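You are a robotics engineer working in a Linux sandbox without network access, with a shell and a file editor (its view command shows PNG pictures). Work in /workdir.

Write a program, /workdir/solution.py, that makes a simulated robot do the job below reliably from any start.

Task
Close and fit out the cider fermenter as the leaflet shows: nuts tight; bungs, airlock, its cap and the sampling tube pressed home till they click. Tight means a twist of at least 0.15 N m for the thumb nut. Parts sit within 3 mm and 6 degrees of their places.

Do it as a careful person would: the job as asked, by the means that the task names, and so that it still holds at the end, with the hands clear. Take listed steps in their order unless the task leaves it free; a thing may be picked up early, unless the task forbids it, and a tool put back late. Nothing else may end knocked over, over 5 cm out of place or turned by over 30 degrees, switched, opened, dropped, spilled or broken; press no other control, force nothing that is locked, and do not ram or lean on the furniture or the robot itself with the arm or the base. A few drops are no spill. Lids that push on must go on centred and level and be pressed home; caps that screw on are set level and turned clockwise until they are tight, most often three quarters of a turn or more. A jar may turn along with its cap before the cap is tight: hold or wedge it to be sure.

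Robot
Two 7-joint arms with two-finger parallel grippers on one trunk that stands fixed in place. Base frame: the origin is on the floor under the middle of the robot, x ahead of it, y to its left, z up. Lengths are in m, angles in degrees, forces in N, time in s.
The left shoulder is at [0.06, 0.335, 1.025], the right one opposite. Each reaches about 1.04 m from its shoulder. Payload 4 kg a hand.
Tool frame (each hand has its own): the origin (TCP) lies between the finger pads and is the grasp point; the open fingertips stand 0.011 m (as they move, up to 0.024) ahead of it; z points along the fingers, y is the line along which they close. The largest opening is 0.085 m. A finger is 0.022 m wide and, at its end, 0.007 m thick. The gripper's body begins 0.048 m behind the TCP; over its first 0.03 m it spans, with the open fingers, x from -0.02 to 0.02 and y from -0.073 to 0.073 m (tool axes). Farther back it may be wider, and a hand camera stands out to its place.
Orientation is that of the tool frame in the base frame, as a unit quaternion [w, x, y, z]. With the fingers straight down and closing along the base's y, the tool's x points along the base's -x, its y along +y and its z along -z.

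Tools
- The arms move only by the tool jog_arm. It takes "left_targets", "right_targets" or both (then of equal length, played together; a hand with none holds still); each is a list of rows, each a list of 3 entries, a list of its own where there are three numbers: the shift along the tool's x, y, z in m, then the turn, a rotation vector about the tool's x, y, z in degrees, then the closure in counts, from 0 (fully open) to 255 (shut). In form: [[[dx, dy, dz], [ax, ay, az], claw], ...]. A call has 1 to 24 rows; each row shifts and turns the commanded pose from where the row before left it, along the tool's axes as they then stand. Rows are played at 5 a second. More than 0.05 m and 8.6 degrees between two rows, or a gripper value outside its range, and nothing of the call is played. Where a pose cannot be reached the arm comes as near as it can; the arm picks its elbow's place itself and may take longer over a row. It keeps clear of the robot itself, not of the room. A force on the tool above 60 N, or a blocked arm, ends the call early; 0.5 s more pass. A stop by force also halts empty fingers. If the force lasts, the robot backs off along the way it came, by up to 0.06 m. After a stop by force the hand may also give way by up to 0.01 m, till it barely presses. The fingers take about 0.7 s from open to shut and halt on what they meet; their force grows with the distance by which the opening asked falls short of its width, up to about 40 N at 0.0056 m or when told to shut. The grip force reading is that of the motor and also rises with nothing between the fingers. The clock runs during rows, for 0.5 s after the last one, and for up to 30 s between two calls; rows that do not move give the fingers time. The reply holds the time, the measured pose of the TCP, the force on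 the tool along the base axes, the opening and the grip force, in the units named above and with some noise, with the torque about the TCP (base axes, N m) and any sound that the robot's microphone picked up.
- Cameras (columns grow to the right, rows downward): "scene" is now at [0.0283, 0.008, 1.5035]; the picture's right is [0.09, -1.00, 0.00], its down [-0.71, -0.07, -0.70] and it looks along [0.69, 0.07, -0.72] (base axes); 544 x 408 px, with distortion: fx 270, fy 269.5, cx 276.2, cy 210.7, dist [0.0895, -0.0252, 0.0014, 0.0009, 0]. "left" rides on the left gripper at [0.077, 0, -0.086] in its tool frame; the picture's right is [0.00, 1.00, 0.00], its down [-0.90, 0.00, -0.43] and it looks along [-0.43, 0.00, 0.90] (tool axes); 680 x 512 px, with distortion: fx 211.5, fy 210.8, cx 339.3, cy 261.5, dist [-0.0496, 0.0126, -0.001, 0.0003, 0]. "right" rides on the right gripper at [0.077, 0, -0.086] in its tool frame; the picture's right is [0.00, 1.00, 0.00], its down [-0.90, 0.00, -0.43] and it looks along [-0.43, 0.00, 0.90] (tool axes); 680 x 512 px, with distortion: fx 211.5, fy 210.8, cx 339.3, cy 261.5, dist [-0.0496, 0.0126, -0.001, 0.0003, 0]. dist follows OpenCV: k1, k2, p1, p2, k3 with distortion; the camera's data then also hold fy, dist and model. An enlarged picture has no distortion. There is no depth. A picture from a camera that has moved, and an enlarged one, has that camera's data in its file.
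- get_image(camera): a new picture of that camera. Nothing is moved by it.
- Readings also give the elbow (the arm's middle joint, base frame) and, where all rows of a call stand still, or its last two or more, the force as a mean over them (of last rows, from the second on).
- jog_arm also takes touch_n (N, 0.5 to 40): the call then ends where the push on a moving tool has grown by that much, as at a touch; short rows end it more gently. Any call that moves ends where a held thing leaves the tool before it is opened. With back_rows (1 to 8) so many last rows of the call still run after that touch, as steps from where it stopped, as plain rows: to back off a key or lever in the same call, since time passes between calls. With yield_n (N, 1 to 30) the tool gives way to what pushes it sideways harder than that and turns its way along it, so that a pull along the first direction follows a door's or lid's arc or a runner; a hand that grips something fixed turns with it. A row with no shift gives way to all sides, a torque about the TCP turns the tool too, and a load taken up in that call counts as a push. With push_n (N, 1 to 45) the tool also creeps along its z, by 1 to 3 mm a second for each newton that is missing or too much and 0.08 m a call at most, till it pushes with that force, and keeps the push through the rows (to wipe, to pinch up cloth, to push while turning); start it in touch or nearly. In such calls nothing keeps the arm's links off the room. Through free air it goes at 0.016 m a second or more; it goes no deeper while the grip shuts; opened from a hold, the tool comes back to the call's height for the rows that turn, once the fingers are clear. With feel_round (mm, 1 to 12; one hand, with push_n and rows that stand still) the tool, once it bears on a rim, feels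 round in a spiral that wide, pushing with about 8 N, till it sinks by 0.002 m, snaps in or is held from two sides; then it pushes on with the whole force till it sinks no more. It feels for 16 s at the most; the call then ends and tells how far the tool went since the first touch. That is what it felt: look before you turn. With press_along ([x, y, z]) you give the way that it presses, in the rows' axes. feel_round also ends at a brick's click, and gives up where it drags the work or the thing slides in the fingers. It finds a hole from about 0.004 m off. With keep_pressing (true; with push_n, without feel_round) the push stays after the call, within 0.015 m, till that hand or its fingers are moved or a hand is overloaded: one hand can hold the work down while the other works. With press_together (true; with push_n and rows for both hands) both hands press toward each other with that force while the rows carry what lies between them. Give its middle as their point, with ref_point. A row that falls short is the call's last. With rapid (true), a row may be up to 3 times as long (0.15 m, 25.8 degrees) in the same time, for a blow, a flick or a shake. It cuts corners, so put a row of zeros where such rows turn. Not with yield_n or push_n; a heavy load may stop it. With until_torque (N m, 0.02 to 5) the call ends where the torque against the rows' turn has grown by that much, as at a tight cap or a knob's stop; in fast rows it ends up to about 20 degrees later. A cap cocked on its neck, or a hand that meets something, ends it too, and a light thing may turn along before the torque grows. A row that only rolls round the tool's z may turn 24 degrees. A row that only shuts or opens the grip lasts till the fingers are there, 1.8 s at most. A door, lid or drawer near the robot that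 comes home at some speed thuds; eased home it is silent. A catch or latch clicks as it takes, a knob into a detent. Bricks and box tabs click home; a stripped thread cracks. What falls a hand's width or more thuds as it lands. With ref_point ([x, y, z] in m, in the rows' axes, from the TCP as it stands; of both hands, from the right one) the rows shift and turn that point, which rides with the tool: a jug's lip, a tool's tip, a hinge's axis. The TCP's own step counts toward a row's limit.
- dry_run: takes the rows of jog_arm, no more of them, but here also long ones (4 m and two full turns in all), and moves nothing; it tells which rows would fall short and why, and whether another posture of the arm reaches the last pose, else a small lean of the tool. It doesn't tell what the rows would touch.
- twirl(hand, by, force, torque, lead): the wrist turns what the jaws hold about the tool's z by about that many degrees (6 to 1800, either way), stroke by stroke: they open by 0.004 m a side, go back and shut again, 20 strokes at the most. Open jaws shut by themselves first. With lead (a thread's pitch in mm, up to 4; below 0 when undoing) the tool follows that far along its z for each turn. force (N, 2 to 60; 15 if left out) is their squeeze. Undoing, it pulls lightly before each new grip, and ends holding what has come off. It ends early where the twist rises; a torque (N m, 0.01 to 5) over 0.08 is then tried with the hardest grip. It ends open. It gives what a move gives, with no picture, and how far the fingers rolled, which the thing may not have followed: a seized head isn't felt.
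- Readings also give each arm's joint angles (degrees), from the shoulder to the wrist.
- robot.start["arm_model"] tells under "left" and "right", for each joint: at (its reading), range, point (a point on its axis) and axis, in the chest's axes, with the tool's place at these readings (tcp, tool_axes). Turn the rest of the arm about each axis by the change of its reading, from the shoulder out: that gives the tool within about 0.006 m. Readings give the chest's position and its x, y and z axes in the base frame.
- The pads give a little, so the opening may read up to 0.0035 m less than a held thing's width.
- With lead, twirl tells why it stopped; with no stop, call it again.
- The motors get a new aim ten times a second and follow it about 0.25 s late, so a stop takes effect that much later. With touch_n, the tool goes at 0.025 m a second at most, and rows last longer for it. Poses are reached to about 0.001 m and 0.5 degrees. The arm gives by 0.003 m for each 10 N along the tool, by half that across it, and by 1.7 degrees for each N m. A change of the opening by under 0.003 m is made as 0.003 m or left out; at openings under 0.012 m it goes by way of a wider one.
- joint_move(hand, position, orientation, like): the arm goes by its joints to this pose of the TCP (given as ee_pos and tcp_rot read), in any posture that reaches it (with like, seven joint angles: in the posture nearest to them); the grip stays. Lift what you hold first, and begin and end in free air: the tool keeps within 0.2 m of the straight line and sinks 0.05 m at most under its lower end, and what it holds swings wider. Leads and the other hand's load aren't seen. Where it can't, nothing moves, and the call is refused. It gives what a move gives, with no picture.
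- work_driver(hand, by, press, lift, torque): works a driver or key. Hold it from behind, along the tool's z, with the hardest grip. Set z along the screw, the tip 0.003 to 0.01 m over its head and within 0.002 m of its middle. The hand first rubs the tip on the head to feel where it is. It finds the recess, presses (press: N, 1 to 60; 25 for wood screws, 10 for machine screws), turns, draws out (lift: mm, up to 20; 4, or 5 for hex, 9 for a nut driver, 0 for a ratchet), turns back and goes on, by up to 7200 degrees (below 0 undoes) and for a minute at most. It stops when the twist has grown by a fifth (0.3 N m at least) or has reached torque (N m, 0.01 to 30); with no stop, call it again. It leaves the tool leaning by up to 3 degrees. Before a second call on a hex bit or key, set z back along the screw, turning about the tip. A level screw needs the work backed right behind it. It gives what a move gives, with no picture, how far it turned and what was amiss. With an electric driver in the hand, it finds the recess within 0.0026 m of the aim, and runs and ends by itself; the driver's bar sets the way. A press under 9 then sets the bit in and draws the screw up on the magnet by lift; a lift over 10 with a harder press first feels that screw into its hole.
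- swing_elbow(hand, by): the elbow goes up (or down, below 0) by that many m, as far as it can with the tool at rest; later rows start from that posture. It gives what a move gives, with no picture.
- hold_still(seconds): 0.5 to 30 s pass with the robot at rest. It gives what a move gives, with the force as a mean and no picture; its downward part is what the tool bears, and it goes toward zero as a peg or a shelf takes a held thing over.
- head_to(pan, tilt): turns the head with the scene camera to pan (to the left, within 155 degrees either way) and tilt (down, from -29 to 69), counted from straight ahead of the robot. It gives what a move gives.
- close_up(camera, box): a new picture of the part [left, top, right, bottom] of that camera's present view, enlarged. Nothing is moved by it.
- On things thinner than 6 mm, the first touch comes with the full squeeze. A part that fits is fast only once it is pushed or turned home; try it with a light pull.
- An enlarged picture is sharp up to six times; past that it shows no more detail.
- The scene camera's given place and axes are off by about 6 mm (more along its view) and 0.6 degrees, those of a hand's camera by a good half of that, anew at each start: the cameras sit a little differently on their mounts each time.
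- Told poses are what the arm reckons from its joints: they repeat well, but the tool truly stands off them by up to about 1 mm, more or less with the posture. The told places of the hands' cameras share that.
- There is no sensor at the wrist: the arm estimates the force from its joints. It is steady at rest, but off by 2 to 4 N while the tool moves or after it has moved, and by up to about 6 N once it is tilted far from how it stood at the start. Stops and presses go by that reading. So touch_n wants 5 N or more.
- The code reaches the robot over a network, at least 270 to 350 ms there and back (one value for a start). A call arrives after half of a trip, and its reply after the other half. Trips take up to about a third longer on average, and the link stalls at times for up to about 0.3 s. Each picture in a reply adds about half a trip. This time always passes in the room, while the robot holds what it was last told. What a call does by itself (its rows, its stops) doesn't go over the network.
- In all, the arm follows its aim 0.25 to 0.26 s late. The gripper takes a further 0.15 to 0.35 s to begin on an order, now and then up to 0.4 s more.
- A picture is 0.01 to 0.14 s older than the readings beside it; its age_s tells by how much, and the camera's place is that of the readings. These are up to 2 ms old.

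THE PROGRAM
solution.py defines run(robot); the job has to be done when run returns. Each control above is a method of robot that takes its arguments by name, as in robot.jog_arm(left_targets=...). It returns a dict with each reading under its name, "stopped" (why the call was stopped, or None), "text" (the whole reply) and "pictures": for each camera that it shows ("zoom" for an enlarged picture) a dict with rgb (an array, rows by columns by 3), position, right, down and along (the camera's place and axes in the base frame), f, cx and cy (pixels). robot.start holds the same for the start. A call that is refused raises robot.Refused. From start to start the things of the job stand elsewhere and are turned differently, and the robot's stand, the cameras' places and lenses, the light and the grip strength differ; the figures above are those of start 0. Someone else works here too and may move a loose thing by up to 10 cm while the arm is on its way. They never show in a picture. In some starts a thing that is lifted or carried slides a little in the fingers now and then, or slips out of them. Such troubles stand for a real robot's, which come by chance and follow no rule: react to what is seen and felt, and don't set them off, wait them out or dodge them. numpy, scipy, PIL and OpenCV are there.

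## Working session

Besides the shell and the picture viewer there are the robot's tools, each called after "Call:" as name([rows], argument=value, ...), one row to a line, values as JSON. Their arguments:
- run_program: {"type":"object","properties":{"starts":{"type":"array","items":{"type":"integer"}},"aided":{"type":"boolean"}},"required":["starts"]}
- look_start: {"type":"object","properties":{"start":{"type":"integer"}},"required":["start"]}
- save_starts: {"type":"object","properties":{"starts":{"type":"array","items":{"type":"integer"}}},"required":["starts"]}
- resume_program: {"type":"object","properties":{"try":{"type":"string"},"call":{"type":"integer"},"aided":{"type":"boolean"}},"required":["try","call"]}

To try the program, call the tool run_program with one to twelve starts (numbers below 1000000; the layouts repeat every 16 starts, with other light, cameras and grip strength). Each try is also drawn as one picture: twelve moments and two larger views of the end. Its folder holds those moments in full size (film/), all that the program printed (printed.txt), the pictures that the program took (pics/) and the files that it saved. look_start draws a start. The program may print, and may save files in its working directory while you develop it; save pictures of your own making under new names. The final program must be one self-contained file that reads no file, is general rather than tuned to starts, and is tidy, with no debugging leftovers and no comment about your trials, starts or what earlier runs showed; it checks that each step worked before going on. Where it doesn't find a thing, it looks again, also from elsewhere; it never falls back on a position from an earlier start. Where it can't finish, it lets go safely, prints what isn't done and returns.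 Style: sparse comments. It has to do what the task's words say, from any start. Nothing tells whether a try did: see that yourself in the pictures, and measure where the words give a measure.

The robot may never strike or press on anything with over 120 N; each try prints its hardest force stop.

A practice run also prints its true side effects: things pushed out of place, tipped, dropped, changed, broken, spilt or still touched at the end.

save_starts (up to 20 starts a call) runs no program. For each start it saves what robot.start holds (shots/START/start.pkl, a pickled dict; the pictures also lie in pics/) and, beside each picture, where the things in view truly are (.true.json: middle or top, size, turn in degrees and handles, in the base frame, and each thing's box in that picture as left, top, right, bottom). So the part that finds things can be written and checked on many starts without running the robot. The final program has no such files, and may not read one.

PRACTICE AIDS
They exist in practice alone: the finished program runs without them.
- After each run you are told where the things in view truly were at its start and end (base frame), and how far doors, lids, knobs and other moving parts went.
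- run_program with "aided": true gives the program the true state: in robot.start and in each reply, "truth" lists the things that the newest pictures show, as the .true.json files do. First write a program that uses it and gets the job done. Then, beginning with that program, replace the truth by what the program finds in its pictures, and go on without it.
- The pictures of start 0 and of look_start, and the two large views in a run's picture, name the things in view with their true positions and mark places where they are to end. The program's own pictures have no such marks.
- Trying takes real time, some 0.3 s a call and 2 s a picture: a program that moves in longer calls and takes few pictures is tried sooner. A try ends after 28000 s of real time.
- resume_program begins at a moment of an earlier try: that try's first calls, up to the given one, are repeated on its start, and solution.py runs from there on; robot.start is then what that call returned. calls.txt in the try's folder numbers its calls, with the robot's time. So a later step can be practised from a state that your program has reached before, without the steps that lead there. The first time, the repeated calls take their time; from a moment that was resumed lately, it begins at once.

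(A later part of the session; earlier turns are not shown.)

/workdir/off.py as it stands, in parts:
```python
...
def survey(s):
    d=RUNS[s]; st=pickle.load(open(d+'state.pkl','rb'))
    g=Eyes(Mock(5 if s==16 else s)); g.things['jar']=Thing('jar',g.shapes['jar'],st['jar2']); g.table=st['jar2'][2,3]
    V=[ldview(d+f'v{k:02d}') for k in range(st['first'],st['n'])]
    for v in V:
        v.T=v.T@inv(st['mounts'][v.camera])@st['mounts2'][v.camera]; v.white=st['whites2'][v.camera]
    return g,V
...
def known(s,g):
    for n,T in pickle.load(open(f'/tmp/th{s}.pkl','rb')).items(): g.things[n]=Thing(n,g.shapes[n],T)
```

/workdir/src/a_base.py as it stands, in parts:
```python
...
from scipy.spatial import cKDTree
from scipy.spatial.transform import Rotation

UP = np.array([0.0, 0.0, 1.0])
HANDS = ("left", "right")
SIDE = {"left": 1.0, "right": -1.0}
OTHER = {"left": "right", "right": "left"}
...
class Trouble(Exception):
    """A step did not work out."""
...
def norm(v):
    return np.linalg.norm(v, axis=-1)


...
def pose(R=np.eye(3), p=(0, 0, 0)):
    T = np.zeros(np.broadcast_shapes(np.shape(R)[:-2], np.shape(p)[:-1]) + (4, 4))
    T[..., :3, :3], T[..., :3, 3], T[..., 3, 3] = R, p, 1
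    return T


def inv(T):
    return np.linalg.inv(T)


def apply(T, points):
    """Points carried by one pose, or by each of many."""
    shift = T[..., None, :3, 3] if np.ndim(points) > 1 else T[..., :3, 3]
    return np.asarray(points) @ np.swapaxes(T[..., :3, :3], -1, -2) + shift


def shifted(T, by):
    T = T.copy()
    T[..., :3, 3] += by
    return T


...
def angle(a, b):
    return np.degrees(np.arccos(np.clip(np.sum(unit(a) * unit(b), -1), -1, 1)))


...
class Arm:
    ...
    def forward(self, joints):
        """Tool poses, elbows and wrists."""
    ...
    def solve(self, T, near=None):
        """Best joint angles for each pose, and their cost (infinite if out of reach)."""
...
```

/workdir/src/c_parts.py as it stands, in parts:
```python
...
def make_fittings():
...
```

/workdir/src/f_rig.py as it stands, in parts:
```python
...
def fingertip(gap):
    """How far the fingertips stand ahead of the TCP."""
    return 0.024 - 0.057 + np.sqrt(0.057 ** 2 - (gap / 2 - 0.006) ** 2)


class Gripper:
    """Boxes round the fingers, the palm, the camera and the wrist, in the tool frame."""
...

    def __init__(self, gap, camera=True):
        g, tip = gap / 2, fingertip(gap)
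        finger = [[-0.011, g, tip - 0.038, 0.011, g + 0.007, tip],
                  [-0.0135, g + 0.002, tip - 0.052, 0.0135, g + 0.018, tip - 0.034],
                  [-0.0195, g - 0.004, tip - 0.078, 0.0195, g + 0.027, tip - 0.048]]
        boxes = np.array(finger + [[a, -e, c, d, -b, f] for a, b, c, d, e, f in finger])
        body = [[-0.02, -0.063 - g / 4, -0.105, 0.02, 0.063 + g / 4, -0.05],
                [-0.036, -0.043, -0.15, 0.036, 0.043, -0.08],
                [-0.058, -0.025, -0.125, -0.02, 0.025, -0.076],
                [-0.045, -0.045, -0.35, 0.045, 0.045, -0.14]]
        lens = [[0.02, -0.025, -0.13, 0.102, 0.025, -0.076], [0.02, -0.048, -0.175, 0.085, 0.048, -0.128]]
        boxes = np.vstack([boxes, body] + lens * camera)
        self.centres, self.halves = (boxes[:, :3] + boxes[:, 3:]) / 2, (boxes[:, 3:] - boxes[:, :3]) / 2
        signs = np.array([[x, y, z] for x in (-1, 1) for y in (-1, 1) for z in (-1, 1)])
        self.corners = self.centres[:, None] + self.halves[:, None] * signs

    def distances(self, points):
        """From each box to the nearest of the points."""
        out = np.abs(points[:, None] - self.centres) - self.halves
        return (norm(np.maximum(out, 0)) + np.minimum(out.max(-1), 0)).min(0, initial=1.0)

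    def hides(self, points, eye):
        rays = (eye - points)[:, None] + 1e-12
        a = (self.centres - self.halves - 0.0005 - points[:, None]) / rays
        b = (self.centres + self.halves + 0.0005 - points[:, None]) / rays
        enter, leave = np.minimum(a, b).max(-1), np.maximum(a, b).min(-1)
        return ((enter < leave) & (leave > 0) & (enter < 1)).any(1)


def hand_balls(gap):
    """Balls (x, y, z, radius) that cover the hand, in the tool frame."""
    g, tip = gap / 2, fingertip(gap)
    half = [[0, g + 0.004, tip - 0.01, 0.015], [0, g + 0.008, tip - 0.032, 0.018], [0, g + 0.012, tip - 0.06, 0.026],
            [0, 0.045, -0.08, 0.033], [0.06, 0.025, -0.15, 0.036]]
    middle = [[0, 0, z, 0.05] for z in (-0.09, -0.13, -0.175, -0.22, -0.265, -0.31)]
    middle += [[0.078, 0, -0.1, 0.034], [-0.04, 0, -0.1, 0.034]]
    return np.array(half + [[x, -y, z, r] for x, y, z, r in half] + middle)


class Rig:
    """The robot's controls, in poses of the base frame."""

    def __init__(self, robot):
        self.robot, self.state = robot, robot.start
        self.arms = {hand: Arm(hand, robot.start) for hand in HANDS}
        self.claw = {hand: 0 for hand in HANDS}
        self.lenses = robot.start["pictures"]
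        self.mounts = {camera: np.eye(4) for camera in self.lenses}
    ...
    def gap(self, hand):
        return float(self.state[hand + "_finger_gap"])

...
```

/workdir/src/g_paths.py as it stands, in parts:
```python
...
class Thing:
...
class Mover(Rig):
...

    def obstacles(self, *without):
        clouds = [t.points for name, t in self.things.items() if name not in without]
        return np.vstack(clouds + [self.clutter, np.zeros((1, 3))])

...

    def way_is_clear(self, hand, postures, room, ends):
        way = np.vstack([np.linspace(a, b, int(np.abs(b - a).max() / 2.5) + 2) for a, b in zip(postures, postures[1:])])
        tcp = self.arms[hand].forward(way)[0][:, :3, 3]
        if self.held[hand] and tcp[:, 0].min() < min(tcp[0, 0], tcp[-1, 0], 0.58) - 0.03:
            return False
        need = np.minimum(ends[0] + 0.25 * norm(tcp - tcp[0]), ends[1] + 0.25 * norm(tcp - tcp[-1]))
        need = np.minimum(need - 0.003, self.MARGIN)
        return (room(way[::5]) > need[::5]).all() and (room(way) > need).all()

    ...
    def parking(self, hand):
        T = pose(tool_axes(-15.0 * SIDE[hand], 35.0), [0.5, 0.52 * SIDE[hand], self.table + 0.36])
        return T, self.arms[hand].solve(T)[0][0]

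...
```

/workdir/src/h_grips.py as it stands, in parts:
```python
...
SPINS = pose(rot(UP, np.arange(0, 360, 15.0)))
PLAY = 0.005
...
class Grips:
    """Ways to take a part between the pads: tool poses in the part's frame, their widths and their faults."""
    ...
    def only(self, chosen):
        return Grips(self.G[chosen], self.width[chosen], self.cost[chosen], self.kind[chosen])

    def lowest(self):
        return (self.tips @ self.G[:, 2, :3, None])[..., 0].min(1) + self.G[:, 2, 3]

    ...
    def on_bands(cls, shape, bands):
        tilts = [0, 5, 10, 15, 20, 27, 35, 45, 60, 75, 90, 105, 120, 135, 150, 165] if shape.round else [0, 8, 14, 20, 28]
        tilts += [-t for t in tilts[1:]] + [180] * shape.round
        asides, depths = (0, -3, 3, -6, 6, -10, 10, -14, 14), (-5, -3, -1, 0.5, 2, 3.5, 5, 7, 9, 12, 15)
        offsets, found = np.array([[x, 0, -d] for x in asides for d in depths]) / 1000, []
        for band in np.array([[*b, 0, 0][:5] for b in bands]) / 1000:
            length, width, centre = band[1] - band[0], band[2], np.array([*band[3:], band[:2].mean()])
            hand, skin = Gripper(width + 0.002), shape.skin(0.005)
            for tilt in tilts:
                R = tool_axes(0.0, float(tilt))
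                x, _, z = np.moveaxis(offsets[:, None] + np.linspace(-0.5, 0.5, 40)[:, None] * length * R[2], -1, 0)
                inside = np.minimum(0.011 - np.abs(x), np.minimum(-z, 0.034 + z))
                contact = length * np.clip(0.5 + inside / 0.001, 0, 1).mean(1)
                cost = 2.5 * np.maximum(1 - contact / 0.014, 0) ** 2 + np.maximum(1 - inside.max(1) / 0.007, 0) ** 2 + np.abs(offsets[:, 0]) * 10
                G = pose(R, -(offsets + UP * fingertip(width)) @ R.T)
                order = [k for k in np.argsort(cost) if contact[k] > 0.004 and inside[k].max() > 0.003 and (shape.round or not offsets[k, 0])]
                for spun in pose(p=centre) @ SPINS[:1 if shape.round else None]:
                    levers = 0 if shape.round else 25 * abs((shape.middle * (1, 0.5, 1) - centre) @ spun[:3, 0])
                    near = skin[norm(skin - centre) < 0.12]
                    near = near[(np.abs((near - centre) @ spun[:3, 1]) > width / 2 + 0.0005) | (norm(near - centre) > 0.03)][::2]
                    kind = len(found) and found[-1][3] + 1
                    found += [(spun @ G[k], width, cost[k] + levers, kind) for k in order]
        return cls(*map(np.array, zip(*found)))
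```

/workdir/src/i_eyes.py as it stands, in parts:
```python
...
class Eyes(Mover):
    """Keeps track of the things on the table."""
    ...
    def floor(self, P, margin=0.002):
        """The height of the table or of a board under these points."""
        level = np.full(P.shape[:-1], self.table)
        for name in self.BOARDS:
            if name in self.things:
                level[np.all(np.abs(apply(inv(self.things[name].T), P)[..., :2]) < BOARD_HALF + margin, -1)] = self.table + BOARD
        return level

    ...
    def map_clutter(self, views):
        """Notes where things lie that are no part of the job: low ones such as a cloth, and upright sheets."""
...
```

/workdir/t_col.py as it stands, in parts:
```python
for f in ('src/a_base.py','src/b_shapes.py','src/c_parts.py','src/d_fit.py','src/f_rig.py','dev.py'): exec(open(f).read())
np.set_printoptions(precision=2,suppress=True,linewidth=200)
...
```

```bash
cd /workdir && export OMP_NUM_THREADS=1; python3 - <<'E'
s=open('src/h_grips.py').read()
s=s.replace("            hand, skin = Gripper(width + 0.002), shape.skin(0.005)\n","")
a=s.index("                    near = skin[norm"); b=s.index("                    kind = len(found)")
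s=s[:a]+s[b:]
s+='''

class Site:
    """How well a hand can hold a part at one pose, for each grip and each spin about the part's axis."""

    def __init__(self, mover, hand, grips, thing, lift, floor, without):
        self.arm, self.grips, self.thing, self.lift = mover.arms[hand], grips, thing, lift
        self.tools = thing.T @ SPINS[:None if thing.shape.round else 1] @ grips.G[:, None]
        self.cloud = mover.obstacles(*without, fine=True)
        self.cloud = self.cloud[norm(self.cloud - thing.middle) < 0.3]
        tips = grips.tips[:, None] @ np.swapaxes(self.tools[..., :3, :3], -1, -2) + self.tools[..., None, :3, 3]
        low = (tips[..., 2] - floor(tips)).min(-1)
        slack = np.minimum(self.arm.slack(self.tools), self.arm.slack(shifted(self.tools, lift)))
        self.cost = 0.8 * np.maximum(1 - low / 0.004, 0) ** 2 + np.maximum(1 - slack / 0.03, 0) ** 2
        self.cost[(low < 0.0012) | (slack < 0.004)] = np.inf
        self.joints = np.zeros((grips.kind.max(initial=0) + 1, self.cost.shape[1], 7))
        faults = np.full(self.joints.shape[:2], np.inf)
        rows, spins = np.nonzero(np.isfinite(self.cost))
        first = np.unique(grips.kind[rows] * len(SPINS) + spins, return_index=True)[1]
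        if len(first):
            rows, spins = rows[first], spins[first]
            joints, cost = self.arm.solve(self.tools[rows, spins])
            lifted, more = self.arm.solve(shifted(self.tools[rows, spins], lift), joints[:, None])
            room = mover.room_for(hand, mover.parking(OTHER[hand])[1], without)(joints, fingers=False)
            cost = (cost + more) / 2 + np.maximum(1 - room / 0.02, 0) ** 2 * 0.5
            cost[(room < -0.004) | (np.abs(lifted - joints).max(1) > 50)] = np.inf
            self.joints[grips.kind[rows], spins], faults[grips.kind[rows], spins] = joints, cost
        self.cost += faults[grips.kind]

    def best(self, k):
        """Cost, tool pose and joint angles of the best spin at which the hand is clear of everything."""
        width, found = self.grips.width[k], (np.inf, None, None)
        if Gripper(width + 0.002).tightness(apply(inv(self.grips.G[k]), self.thing.shape.skin(0.004)), 0.3) == np.inf:
            return found
        hand = Gripper(width + 2 * PLAY, tip=fingertip(width))
        for s in np.argsort(self.cost[k])[:8]:
            if self.cost[k, s] < found[0]:
                cost = self.cost[k, s] + hand.tightness(apply(inv(self.tools[k, s]), self.cloud))
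                if cost < found[0]:
                    found = (cost, self.tools[k, s], self.joints[self.grips.kind[k], s])
        return found


def ranked(grips, sites, faults=0.0, tries=70):
    """Grips that suit all these sites, the best first, each with what the sites make of it."""
    faults = grips.cost + faults
    hope, found = faults + sum(site.cost.min(1) for site in sites), []
    for _ in range(tries if len(hope) else 0):
        k = hope.argmin()
        if hope[k] == np.inf or (len(found) > 3 and hope[k] > min(f[0] for f in found) + 0.3):
            break
        hope[k] = np.inf
        hope[grips.kind == grips.kind[k]] += 0.12
        outcomes = []
        for site in sites:
            outcomes.append(site.best(k))
            if outcomes[-1][0] == np.inf:
                break
        else:
            found.append((faults[k] + sum(o[0] for o in outcomes), k, outcomes))
    return sorted(found, key=lambda f: f[0])
'''
open('src/h_grips.py','w').write(s)

s=open('src/f_rig.py').read()
s=s.replace('''    def __init__(self, gap, camera=True):
        g, tip = gap / 2, fingertip(gap)
''','''    def __init__(self, gap, camera=True, tip=None):
        g, tip = gap / 2, fingertip(gap) if tip is None else tip
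''')
old=s[s.index("    def distances(self, points):"):s.index("    def hides(self, points, eye):")]
new='''    def tightness(self, points, strictness=1.0):
        """Zero if the points are well clear of the hand, more as they come close, and infinite if they are in its way."""
        points = points[(np.abs(points[:, 1]) < 0.1) & (points[:, 2] < 0.04) & (np.abs(points[:, 0] - 0.02) < 0.1)]
        out = np.maximum(np.abs(points[:, None] - self.centres) - self.halves, 0)
        least = np.array([1.5, 2, 2.5] * 2 + [4, 6, 6, 8, 6, 8])[:len(self.centres)] / 1000 * strictness
        share = (np.sqrt(np.einsum("ijk,ijk->ij", out, out).min(0, initial=1.0)) / least).min()
        return np.inf if share < 1 else 1.5 * max(1 - (share - 1) / 3, 0) ** 2

    def skin(self):
        points = []
        for centre, half in zip(self.centres, self.halves):
            counts = (half * 2 / (0.003 if half[1] < 0.016 else 0.008)).astype(int) + 2
            grid = np.stack(np.meshgrid(*[np.linspace(-1, 1, n) for n in counts]), -1).reshape(-1, 3)
            points.append(centre + half * grid[np.abs(grid).max(1) == 1])
        return np.vstack(points)

'''
s=s.replace(old,new)
old=s[s.index("    half = [[0, g + 0.004"):s.index("class Rig")]
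new='''    half = [[0, g + 0.004, tip - 0.01, 0.015], [0, g + 0.008, tip - 0.032, 0.018], [0, g + 0.012, tip - 0.06, 0.026],
            [0, 0.045, -0.08, 0.033], [0.06, 0.025, -0.15, 0.036]]
    middle = [[0, 0, z, 0.05] for z in (-0.1, -0.135, -0.175, -0.22, -0.265, -0.31)]
    middle += [[0.078, 0, -0.1, 0.034], [-0.04, 0, -0.1, 0.034]]
    return np.array([[x, side * y, z, r] for x, y, z, r in half for side in (1, -1)] + middle)


'''
s=s.replace(old,new); open('src/f_rig.py','w').write(s)

s=open('src/g_paths.py').read()
old=s[s.index("    def obstacles(self"):s.index("    def way_is_clear")]
new='''    def obstacles(self, *without, fine=False):
        clouds = [apply(t.T, t.shape.skin(0.002 if fine and t.shape.round else 0.004)) for name, t in self.things.items() if name not in without]
        return np.vstack(clouds + [self.clutter, np.zeros((1, 3))])

    def balls(self, hand, joints, gap=None, fingers=True):
        """Centres and radii of balls that cover the arm and its load, in each posture."""
        T, elbow, wrist = self.arms[hand].forward(joints)
        balls = hand_balls(self.gap(hand) if gap is None else gap)[0 if fingers else 8:]
        if self.held[hand] and fingers:
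            load = self.held[hand].points
            load = load[np.unique(np.round(load / 0.012), axis=0, return_index=True)[1]]
            balls = np.vstack([balls, np.column_stack([load, np.full(len(load), 0.004)])])
        shoulder = self.arms[hand].shoulder
        links = [wrist + s * (elbow - wrist) for s in np.linspace(0.15, 1, 6)] + [elbow + s * (shoulder - elbow) for s in (0.2, 0.4)]
        centres = np.concatenate([apply(T, balls[:, :3]), np.stack(links, 1)], 1)
        return centres, np.concatenate([balls[:, 3], np.full(len(links), 0.055)])

    def room_for(self, hand, other_at=None, without=()):
        """A function that tells how much room the arm has in each of some postures."""
        tree = cKDTree(self.obstacles(*without), balanced_tree=False, compact_nodes=False)
        other = OTHER[hand]
        others, sizes = self.balls(other, (self.joints(other) if other_at is None else other_at)[None])

        def room(joints, gap=None, fingers=True):
            centres, radii = self.balls(hand, joints, gap, fingers)
            free = np.minimum(tree.query(centres, distance_upper_bound=0.1)[0], 0.1)
            free = np.minimum(free, centres[..., 2] - self.table)
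            apart = cdist(centres.reshape(-1, 3), others[0]) - sizes
            free = np.minimum(free, apart.min(1).reshape(free.shape) - 0.015)
            trunk = np.maximum(centres[..., 0] - 0.15, np.abs(centres[..., 1]) - 0.2)
            return (np.minimum(free, trunk) - radii).min(1)
        return room

'''
s=s.replace(old,new); open('src/g_paths.py','w').write(s)
s=open('src/a_base.py').read()
s=s.replace("from scipy.spatial.transform","from scipy.spatial.distance import cdist\nfrom scipy.spatial.transform"); open('src/a_base.py','w').write(s)
E
cat > src/j_hands.py <<'E'


# ---------------------------------------------------------------- taking things

class Hands(Eyes):
    """Takes parts from where they lie and passes them from hand to hand."""

    def __init__(self, robot):
        super().__init__(robot)
        self.fittings = make_fittings()

    def home(self, name):
        fitting = self.fittings[name]
        return self.things[fitting.parent].T @ fitting.at

    def final_grips(self, name):
        """The grips by which a part can be put in its place, and their faults."""
        fitting = self.fittings[name]
        grips = Grips.on_bands(self.shapes[name], fitting.bands)
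        grips = grips.only(grips.lowest() > fitting.keep)
        grips.cost += (angle(grips.G[:, :3, 2], -UP) / fitting.lean) ** 2
        return grips

    def at_home(self, hand, name, grips):
        thing, lift = Thing(name, self.shapes[name], shifted(self.home(name), UP * 0.001)), UP * (self.fittings[name].entry + 0.03)
        return Site(self, hand, grips, thing, lift, lambda P: self.table, (name,))

    def at_rest(self, hand, name, grips):
        thing = self.things[name]
        sunk = np.clip((thing.points[:, 2] - self.floor(thing.points, 0)).min(), -0.002, 0.002)
        return Site(self, hand, grips, thing, UP * (self.rise(name) + 0.02), lambda P: self.floor(P) + sunk, (name,))

    def rise(self, name):
        """How far a thing has to go straight up before it is free of what it stands in."""
        thing, others = self.things[name], self.obstacles(name)
        points = thing.points
        near = others[cKDTree(points[:, :2]).query(others[:, :2], distance_upper_bound=0.004)[0] < 1]
        near = near[near[:, 2] < points[:, 2].max()]
        return np.clip(near[:, 2].max(initial=0) - points[:, 2].min(), 0.004, 0.1) + 0.01

    def meeting(self, giver, name, G, width, offers):
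        """How the other hand can take over a part held by the grip G: cost, grip, width, the part's pose, both postures."""
        taker, (grips, ranks) = OTHER[giver], offers
        cloud, found = apply(G, Gripper(width).skin()), []
        for cost, k, _ in ranks:
            hand, others = Gripper(grips.width[k] + 2 * PLAY, tip=fingertip(grips.width[k])), SPINS @ grips.G[k]
            tight = [hand.tightness(apply(inv(B), cloud), 1.2) for B in others]
            found += [(cost + tight[s], others[s], grips.width[k]) for s in np.argsort(tight)[:2] if tight[s] < np.inf]
        best = (np.inf,)
        for cost, B, span in sorted(found, key=lambda f: f[0])[:6]:
            places = self.dice.uniform([0.56, -0.3, 0.12], [0.72, 0.3, 0.36], (1500, 3)) + UP * self.table
            T = pose(Rotation.random(len(places), random_state=self.dice).as_matrix(), places) @ inv(G)
            T = T[((T @ G)[:, 1, 2] * SIDE[giver] < 0.2) & ((T @ B)[:, 1, 2] * SIDE[taker] < 0.2)]
            (giving, a), (taking, b) = self.arms[giver].solve(T @ G), self.arms[taker].solve(T @ B)
            costs = cost + a + b + 3 * ((T @ G)[:, 2, 3] - self.table)
            rooms = {hand: self.room_for(hand, self.parking(OTHER[hand])[1], (name,)) for hand in HANDS}
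            for k in np.argsort(costs)[:60]:
                if costs[k] < best[0]:
                    (P, r), (Q, s) = self.balls(giver, giving[k, None], fingers=False), self.balls(taker, taking[k, None], fingers=False)
                    room = min(rooms[giver](giving[k, None], 0.05), rooms[taker](taking[k, None], 0.05))
                    ends = apply(T[k], self.shapes[name].skin(0.004))
                    if room > 0.035 and (cdist(P[0], Q[0]) - r[:, None] - s).min() > 0.012 and cdist(ends[::9], self.obstacles(name)[::9]).min() > 0.035:
                        best = (costs[k], B, span, T[k], giving[k], taking[k])
        return best

    def offers(self, hand, name):
        grips = self.final_grips(name)
        return grips, ranked(grips, [self.at_home(hand, name, grips)], tries=14, patience=14)

    def choose(self, name):
        """The hand, the grip, its width and the posture for taking a part, and whether it then has to change hands."""
        fitting, options = self.fittings[name], []
        grips = self.final_grips(name)
        for hand in HANDS:
            for cost, k, (rest, _) in ranked(grips, [self.at_rest(hand, name, grips), self.at_home(hand, name, grips)])[:1]:
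                options.append((cost, hand, inv(self.things[name].T) @ rest[1], grips.width[k], rest[2], False))
        if min((o[0] for o in options), default=np.inf) > 7 and self.shapes[name].round:
            grips = Grips.on_bands(self.shapes[name], fitting.bands + fitting.spares)
            for hand in HANDS:
                ranks = ranked(grips, [self.at_rest(hand, name, grips)], tries=40, patience=40)
                offers, passed = ranks and self.offers(OTHER[hand], name), 0
                for cost, k, (rest,) in ranks:
                    G = inv(self.things[name].T) @ rest[1]
                    more = self.meeting(hand, name, G, grips.width[k], offers)[0]
                    options.append((cost + 0.6 * more + 2, hand, G, grips.width[k], rest[2], True))
                    passed += more < np.inf
                    if passed > 1:
                        break
        best = min(options, key=lambda o: o[0], default=(np.inf,))
        if best[0] == np.inf:
            raise Trouble(f"no grip on the {name} is free and in reach")
        return best
E
python3 - <<'E'
s=open('/workdir/src/h_grips.py').read()
s=s.replace("def ranked(grips, sites, faults=0.0, tries=70):","def ranked(grips, sites, tries=70, patience=3):").replace("    faults = grips.cost + faults\n    hope, found = faults + sum","    hope, found = grips.cost + sum").replace("len(found) > 3 and","len(found) > patience and").replace("(faults[k] + sum","(grips.cost[k] + sum")
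s=s.replace("+= 0.12","+= 0.12 if patience < tries else 0.4")
open('/workdir/src/h_grips.py','w').write(s)
s=open('/workdir/off.py').read()
s=s.replace("g=Eyes(Mock","g=Hands(Mock"); open('/workdir/off.py','w').write(s)
E
cat > t_plan.py <<'E'
exec(open('off.py').read())
for s in map(int,sys.argv[1:]):
    g,V=survey(s); known(s,g); g.map_clutter(V); out=[]; t0=time.process_time()
    if 'sampling tube' not in g.things: g.things['sampling tube']=Thing('sampling tube',g.shapes['sampling tube'],g.things['airlock board'].T@pose(p=[-0.095,0,0.01]))
    for name in g.fittings:
        t=time.process_time()
        try:
            c,hand,G,w,q,ho=g.choose(name); T=g.things[name].T@G
            th=angle(G[:3,2],-UP)*(1 if G[2,0]>0 else -1)
            out.append(f"{name.split()[0][:3]+name.split()[-1][:4]} {hand[0]} c{c:.1f} th{th:.0f}"+(' HO' if ho else '')+(f' {time.process_time()-t:.0f}s' if time.process_time()-t>3 else ''))
        except Trouble as e: out.append(name+' FAIL<<<<')
        g.things[name].T=g.home(name)
    print(s,' | '.join(out),f'{time.process_time()-t0:.0f}s',flush=True)
E
(timeout 570 python3 t_plan.py 0 1 2 3 4 5 6 7 > /tmp/a.txt 2>&1 &  timeout 570 python3 t_plan.py 8 9 10 11 12 13 14 15 > /tmp/b.txt 2>&1; wait); cat /tmp/a.txt /tmp/b.txt
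```

```text
0 searing r c3.4 th35 | lidlid l c0.7 th8 | firnut l c0.4 th5 | secnut l c1.4 th-15 | redbung l c1.0 th15 | blubung l c0.7 th10 | yelbung l c0.6 th10 | airbody l c0.9 th-35 | belbell r c1.4 th35 | aircap r c0.2 th27 | thether r c1.4 th45 | samtube r c0.3 th20 4s
1 searing r c2.9 th-0 | lidlid l c0.6 th0 | firnut l c0.1 th-0 | secnut r c0.2 th5 | redbung l c0.7 th10 | blubung l c0.7 th10 | yelbung l c0.5 th5 | airbody l c0.9 th45 | belbell l c1.3 th35 | aircap r c0.2 th20 | thether r c3.1 th105 | samtube r c0.2 th15 5s
2 searing r c2.9 th-0 | lidlid l c0.8 th8 | firnut l c0.1 th0 | secnut r c0.2 th5 | redbung l c0.9 th10 | blubung l c0.7 th10 | yelbung l c0.5 th10 | airbody r c2.6 th135 HO | belbell l c1.3 th35 | aircap r c0.1 th15 | thether r c2.7 th-150 HO | samtube r c0.2 th10 8s
3 searing r c3.4 th35 | lidlid l c0.6 th0 | firnut l c0.2 th0 | secnut l c0.5 th10 | redbung l c0.7 th10 | blubung l c0.7 th10 | yelbung l c0.4 th5 | airbody r c1.1 th45 | belbell l c1.3 th35 | aircap r c0.2 th20 | thether l c2.2 th-90 | samtube l c0.2 th10 6s
4 searing r c3.4 th35 | lidlid l c0.7 th8 | firnut l c0.2 th5 | secnut l c1.9 th-20 | redbung l c1.0 th15 | blubung l c0.7 th10 | yelbung l c0.5 th10 | airbody l c1.8 th60 | belbell r c1.4 th35 | aircap r c0.2 th20 | thether r c2.7 th-75 HO | samtube r c0.2 th15 7s
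5 searing r c3.6 th0 | lidlid l c0.5 th-0 | firnut l c0.4 th-5 | secnut l c6.3 th-45 | redbung l c0.7 th10 | blubung l c0.6 th10 | yelbung l c0.4 th5 | airlock body FAIL<<<< | belbell r c1.4 th35 | aircap l c0.1 th15 | thether r c2.7 th-150 HO | samtube r c0.2 th20 9s
6 searing r c4.2 th35 | lidlid l c0.6 th-0 | firnut l c0.3 th0 | secnut l c0.4 th10 | redbung l c0.9 th10 | blubung l c0.8 th10 | yelbung l c0.4 th5 | airbody l c0.9 th-35 | belbell r c1.4 th35 | aircap l c0.1 th15 | thether r c2.6 th-165 HO | samtube r c0.2 th20 7s
7 searing r c3.1 th-0 | lidlid l c0.7 th8 | firnut l c0.2 th5 | secnut r c0.1 th0 | redbung l c0.8 th10 | blubung l c0.7 th10 | yelbung l c0.4 th5 | airbody r c3.9 th-135 HO | belbell l c1.3 th35 | aircap r c0.1 th15 | thether r c0.9 th45 | samtube r c0.2 th10 6s
8 searing r c2.9 th-0 | lidlid l c0.6 th-0 | firnut l c0.7 th10 | secnut r c1.4 th-15 | redbung l c0.7 th10 | blubung l c0.6 th10 | yelbung l c0.4 th5 | airbody r c2.8 th75 HO | belbell r c1.4 th35 | aircap r c0.4 th20 | thether l c2.6 th-150 HO | samtube r c0.2 th15 8s
9 searing r c3.3 th35 | lidlid l c0.6 th0 | firnut l c0.4 th5 | secnut l c0.3 th5 | redbung l c0.7 th10 | blubung l c0.6 th10 | yelbung l c0.4 th5 | airbody l c1.8 th-60 | belbell l c1.3 th35 | aircap l c0.2 th15 | thether r c2.8 th135 HO | samtube l c0.2 th15 6s
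10 searing r c3.9 th0 | lidlid l c0.6 th0 | firnut l c0.1 th0 | secnut l c4.1 th150 HO | redbung l c0.7 th10 | blubung l c0.7 th10 | yelbung l c0.4 th5 | airbody l c0.9 th-35 | belbell r c2.4 th-90 | aircap r c0.1 th15 | thether r c2.6 th-165 HO | samtube r c0.2 th10 8s
11 searing r c3.0 th0 | lidlid l c0.8 th8 | firnut l c0.2 th5 | secnut r c4.4 th-27 | redbung l c0.9 th15 | blubung l c0.6 th10 | yelbung l c0.5 th10 | airbody r c2.9 th-120 HO 3s | belbell l c1.3 th35 | aircap r c0.2 th20 | thether r c0.9 th45 | samtube r c0.2 th15 8s
12 searing r c2.8 th-0 | lidlid l c0.6 th-0 | firnut l c0.1 th-0 | secnut l c1.1 th-15 | redbung l c0.7 th10 | blubung l c0.6 th10 | yelbung l c0.4 th5 | airbody r c2.6 th-75 | belbell l c1.3 th35 | aircap r c0.1 th15 | thether r c3.0 th-60 HO | samtube r c0.2 th10 8s
13 searing r c3.5 th35 | lidlid l c0.7 th8 | firnut l c0.2 th5 | secnut r c0.4 th5 | redbung l c0.8 th15 | blubung l c0.6 th10 | yelbung l c0.5 th10 | airbody r c1.1 th-35 | belbell r c1.4 th35 | aircap r c0.4 th27 | thether r c2.8 th-75 HO | samtube r c0.2 th20 7s
14 searing r c4.1 th35 | lidlid l c0.5 th-0 | firnut l c0.6 th-10 | secnut r c16.1 th-75 8s | redbung l c0.7 th10 | blubung l c0.6 th10 | yelbung l c0.4 th5 | airbody r c5.1 th-75 | belbell r c1.5 th35 | aircap l c0.2 th20 | thether r c5.1 th-75 HO | samtube l c0.4 th27 15s
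15 searing r c3.5 th35 | lidlid l c0.5 th-0 | firnut l c1.2 th-15 | secnut l c2.0 th-15 | redbung l c0.8 th10 | blubung l c0.6 th10 | yelbung l c0.8 th10 | airbody l c1.1 th45 | belbell r c2.6 th75 | aircap l c0.2 th20 | thether r c0.7 th27 | samtube r c0.2 th20 6s
```

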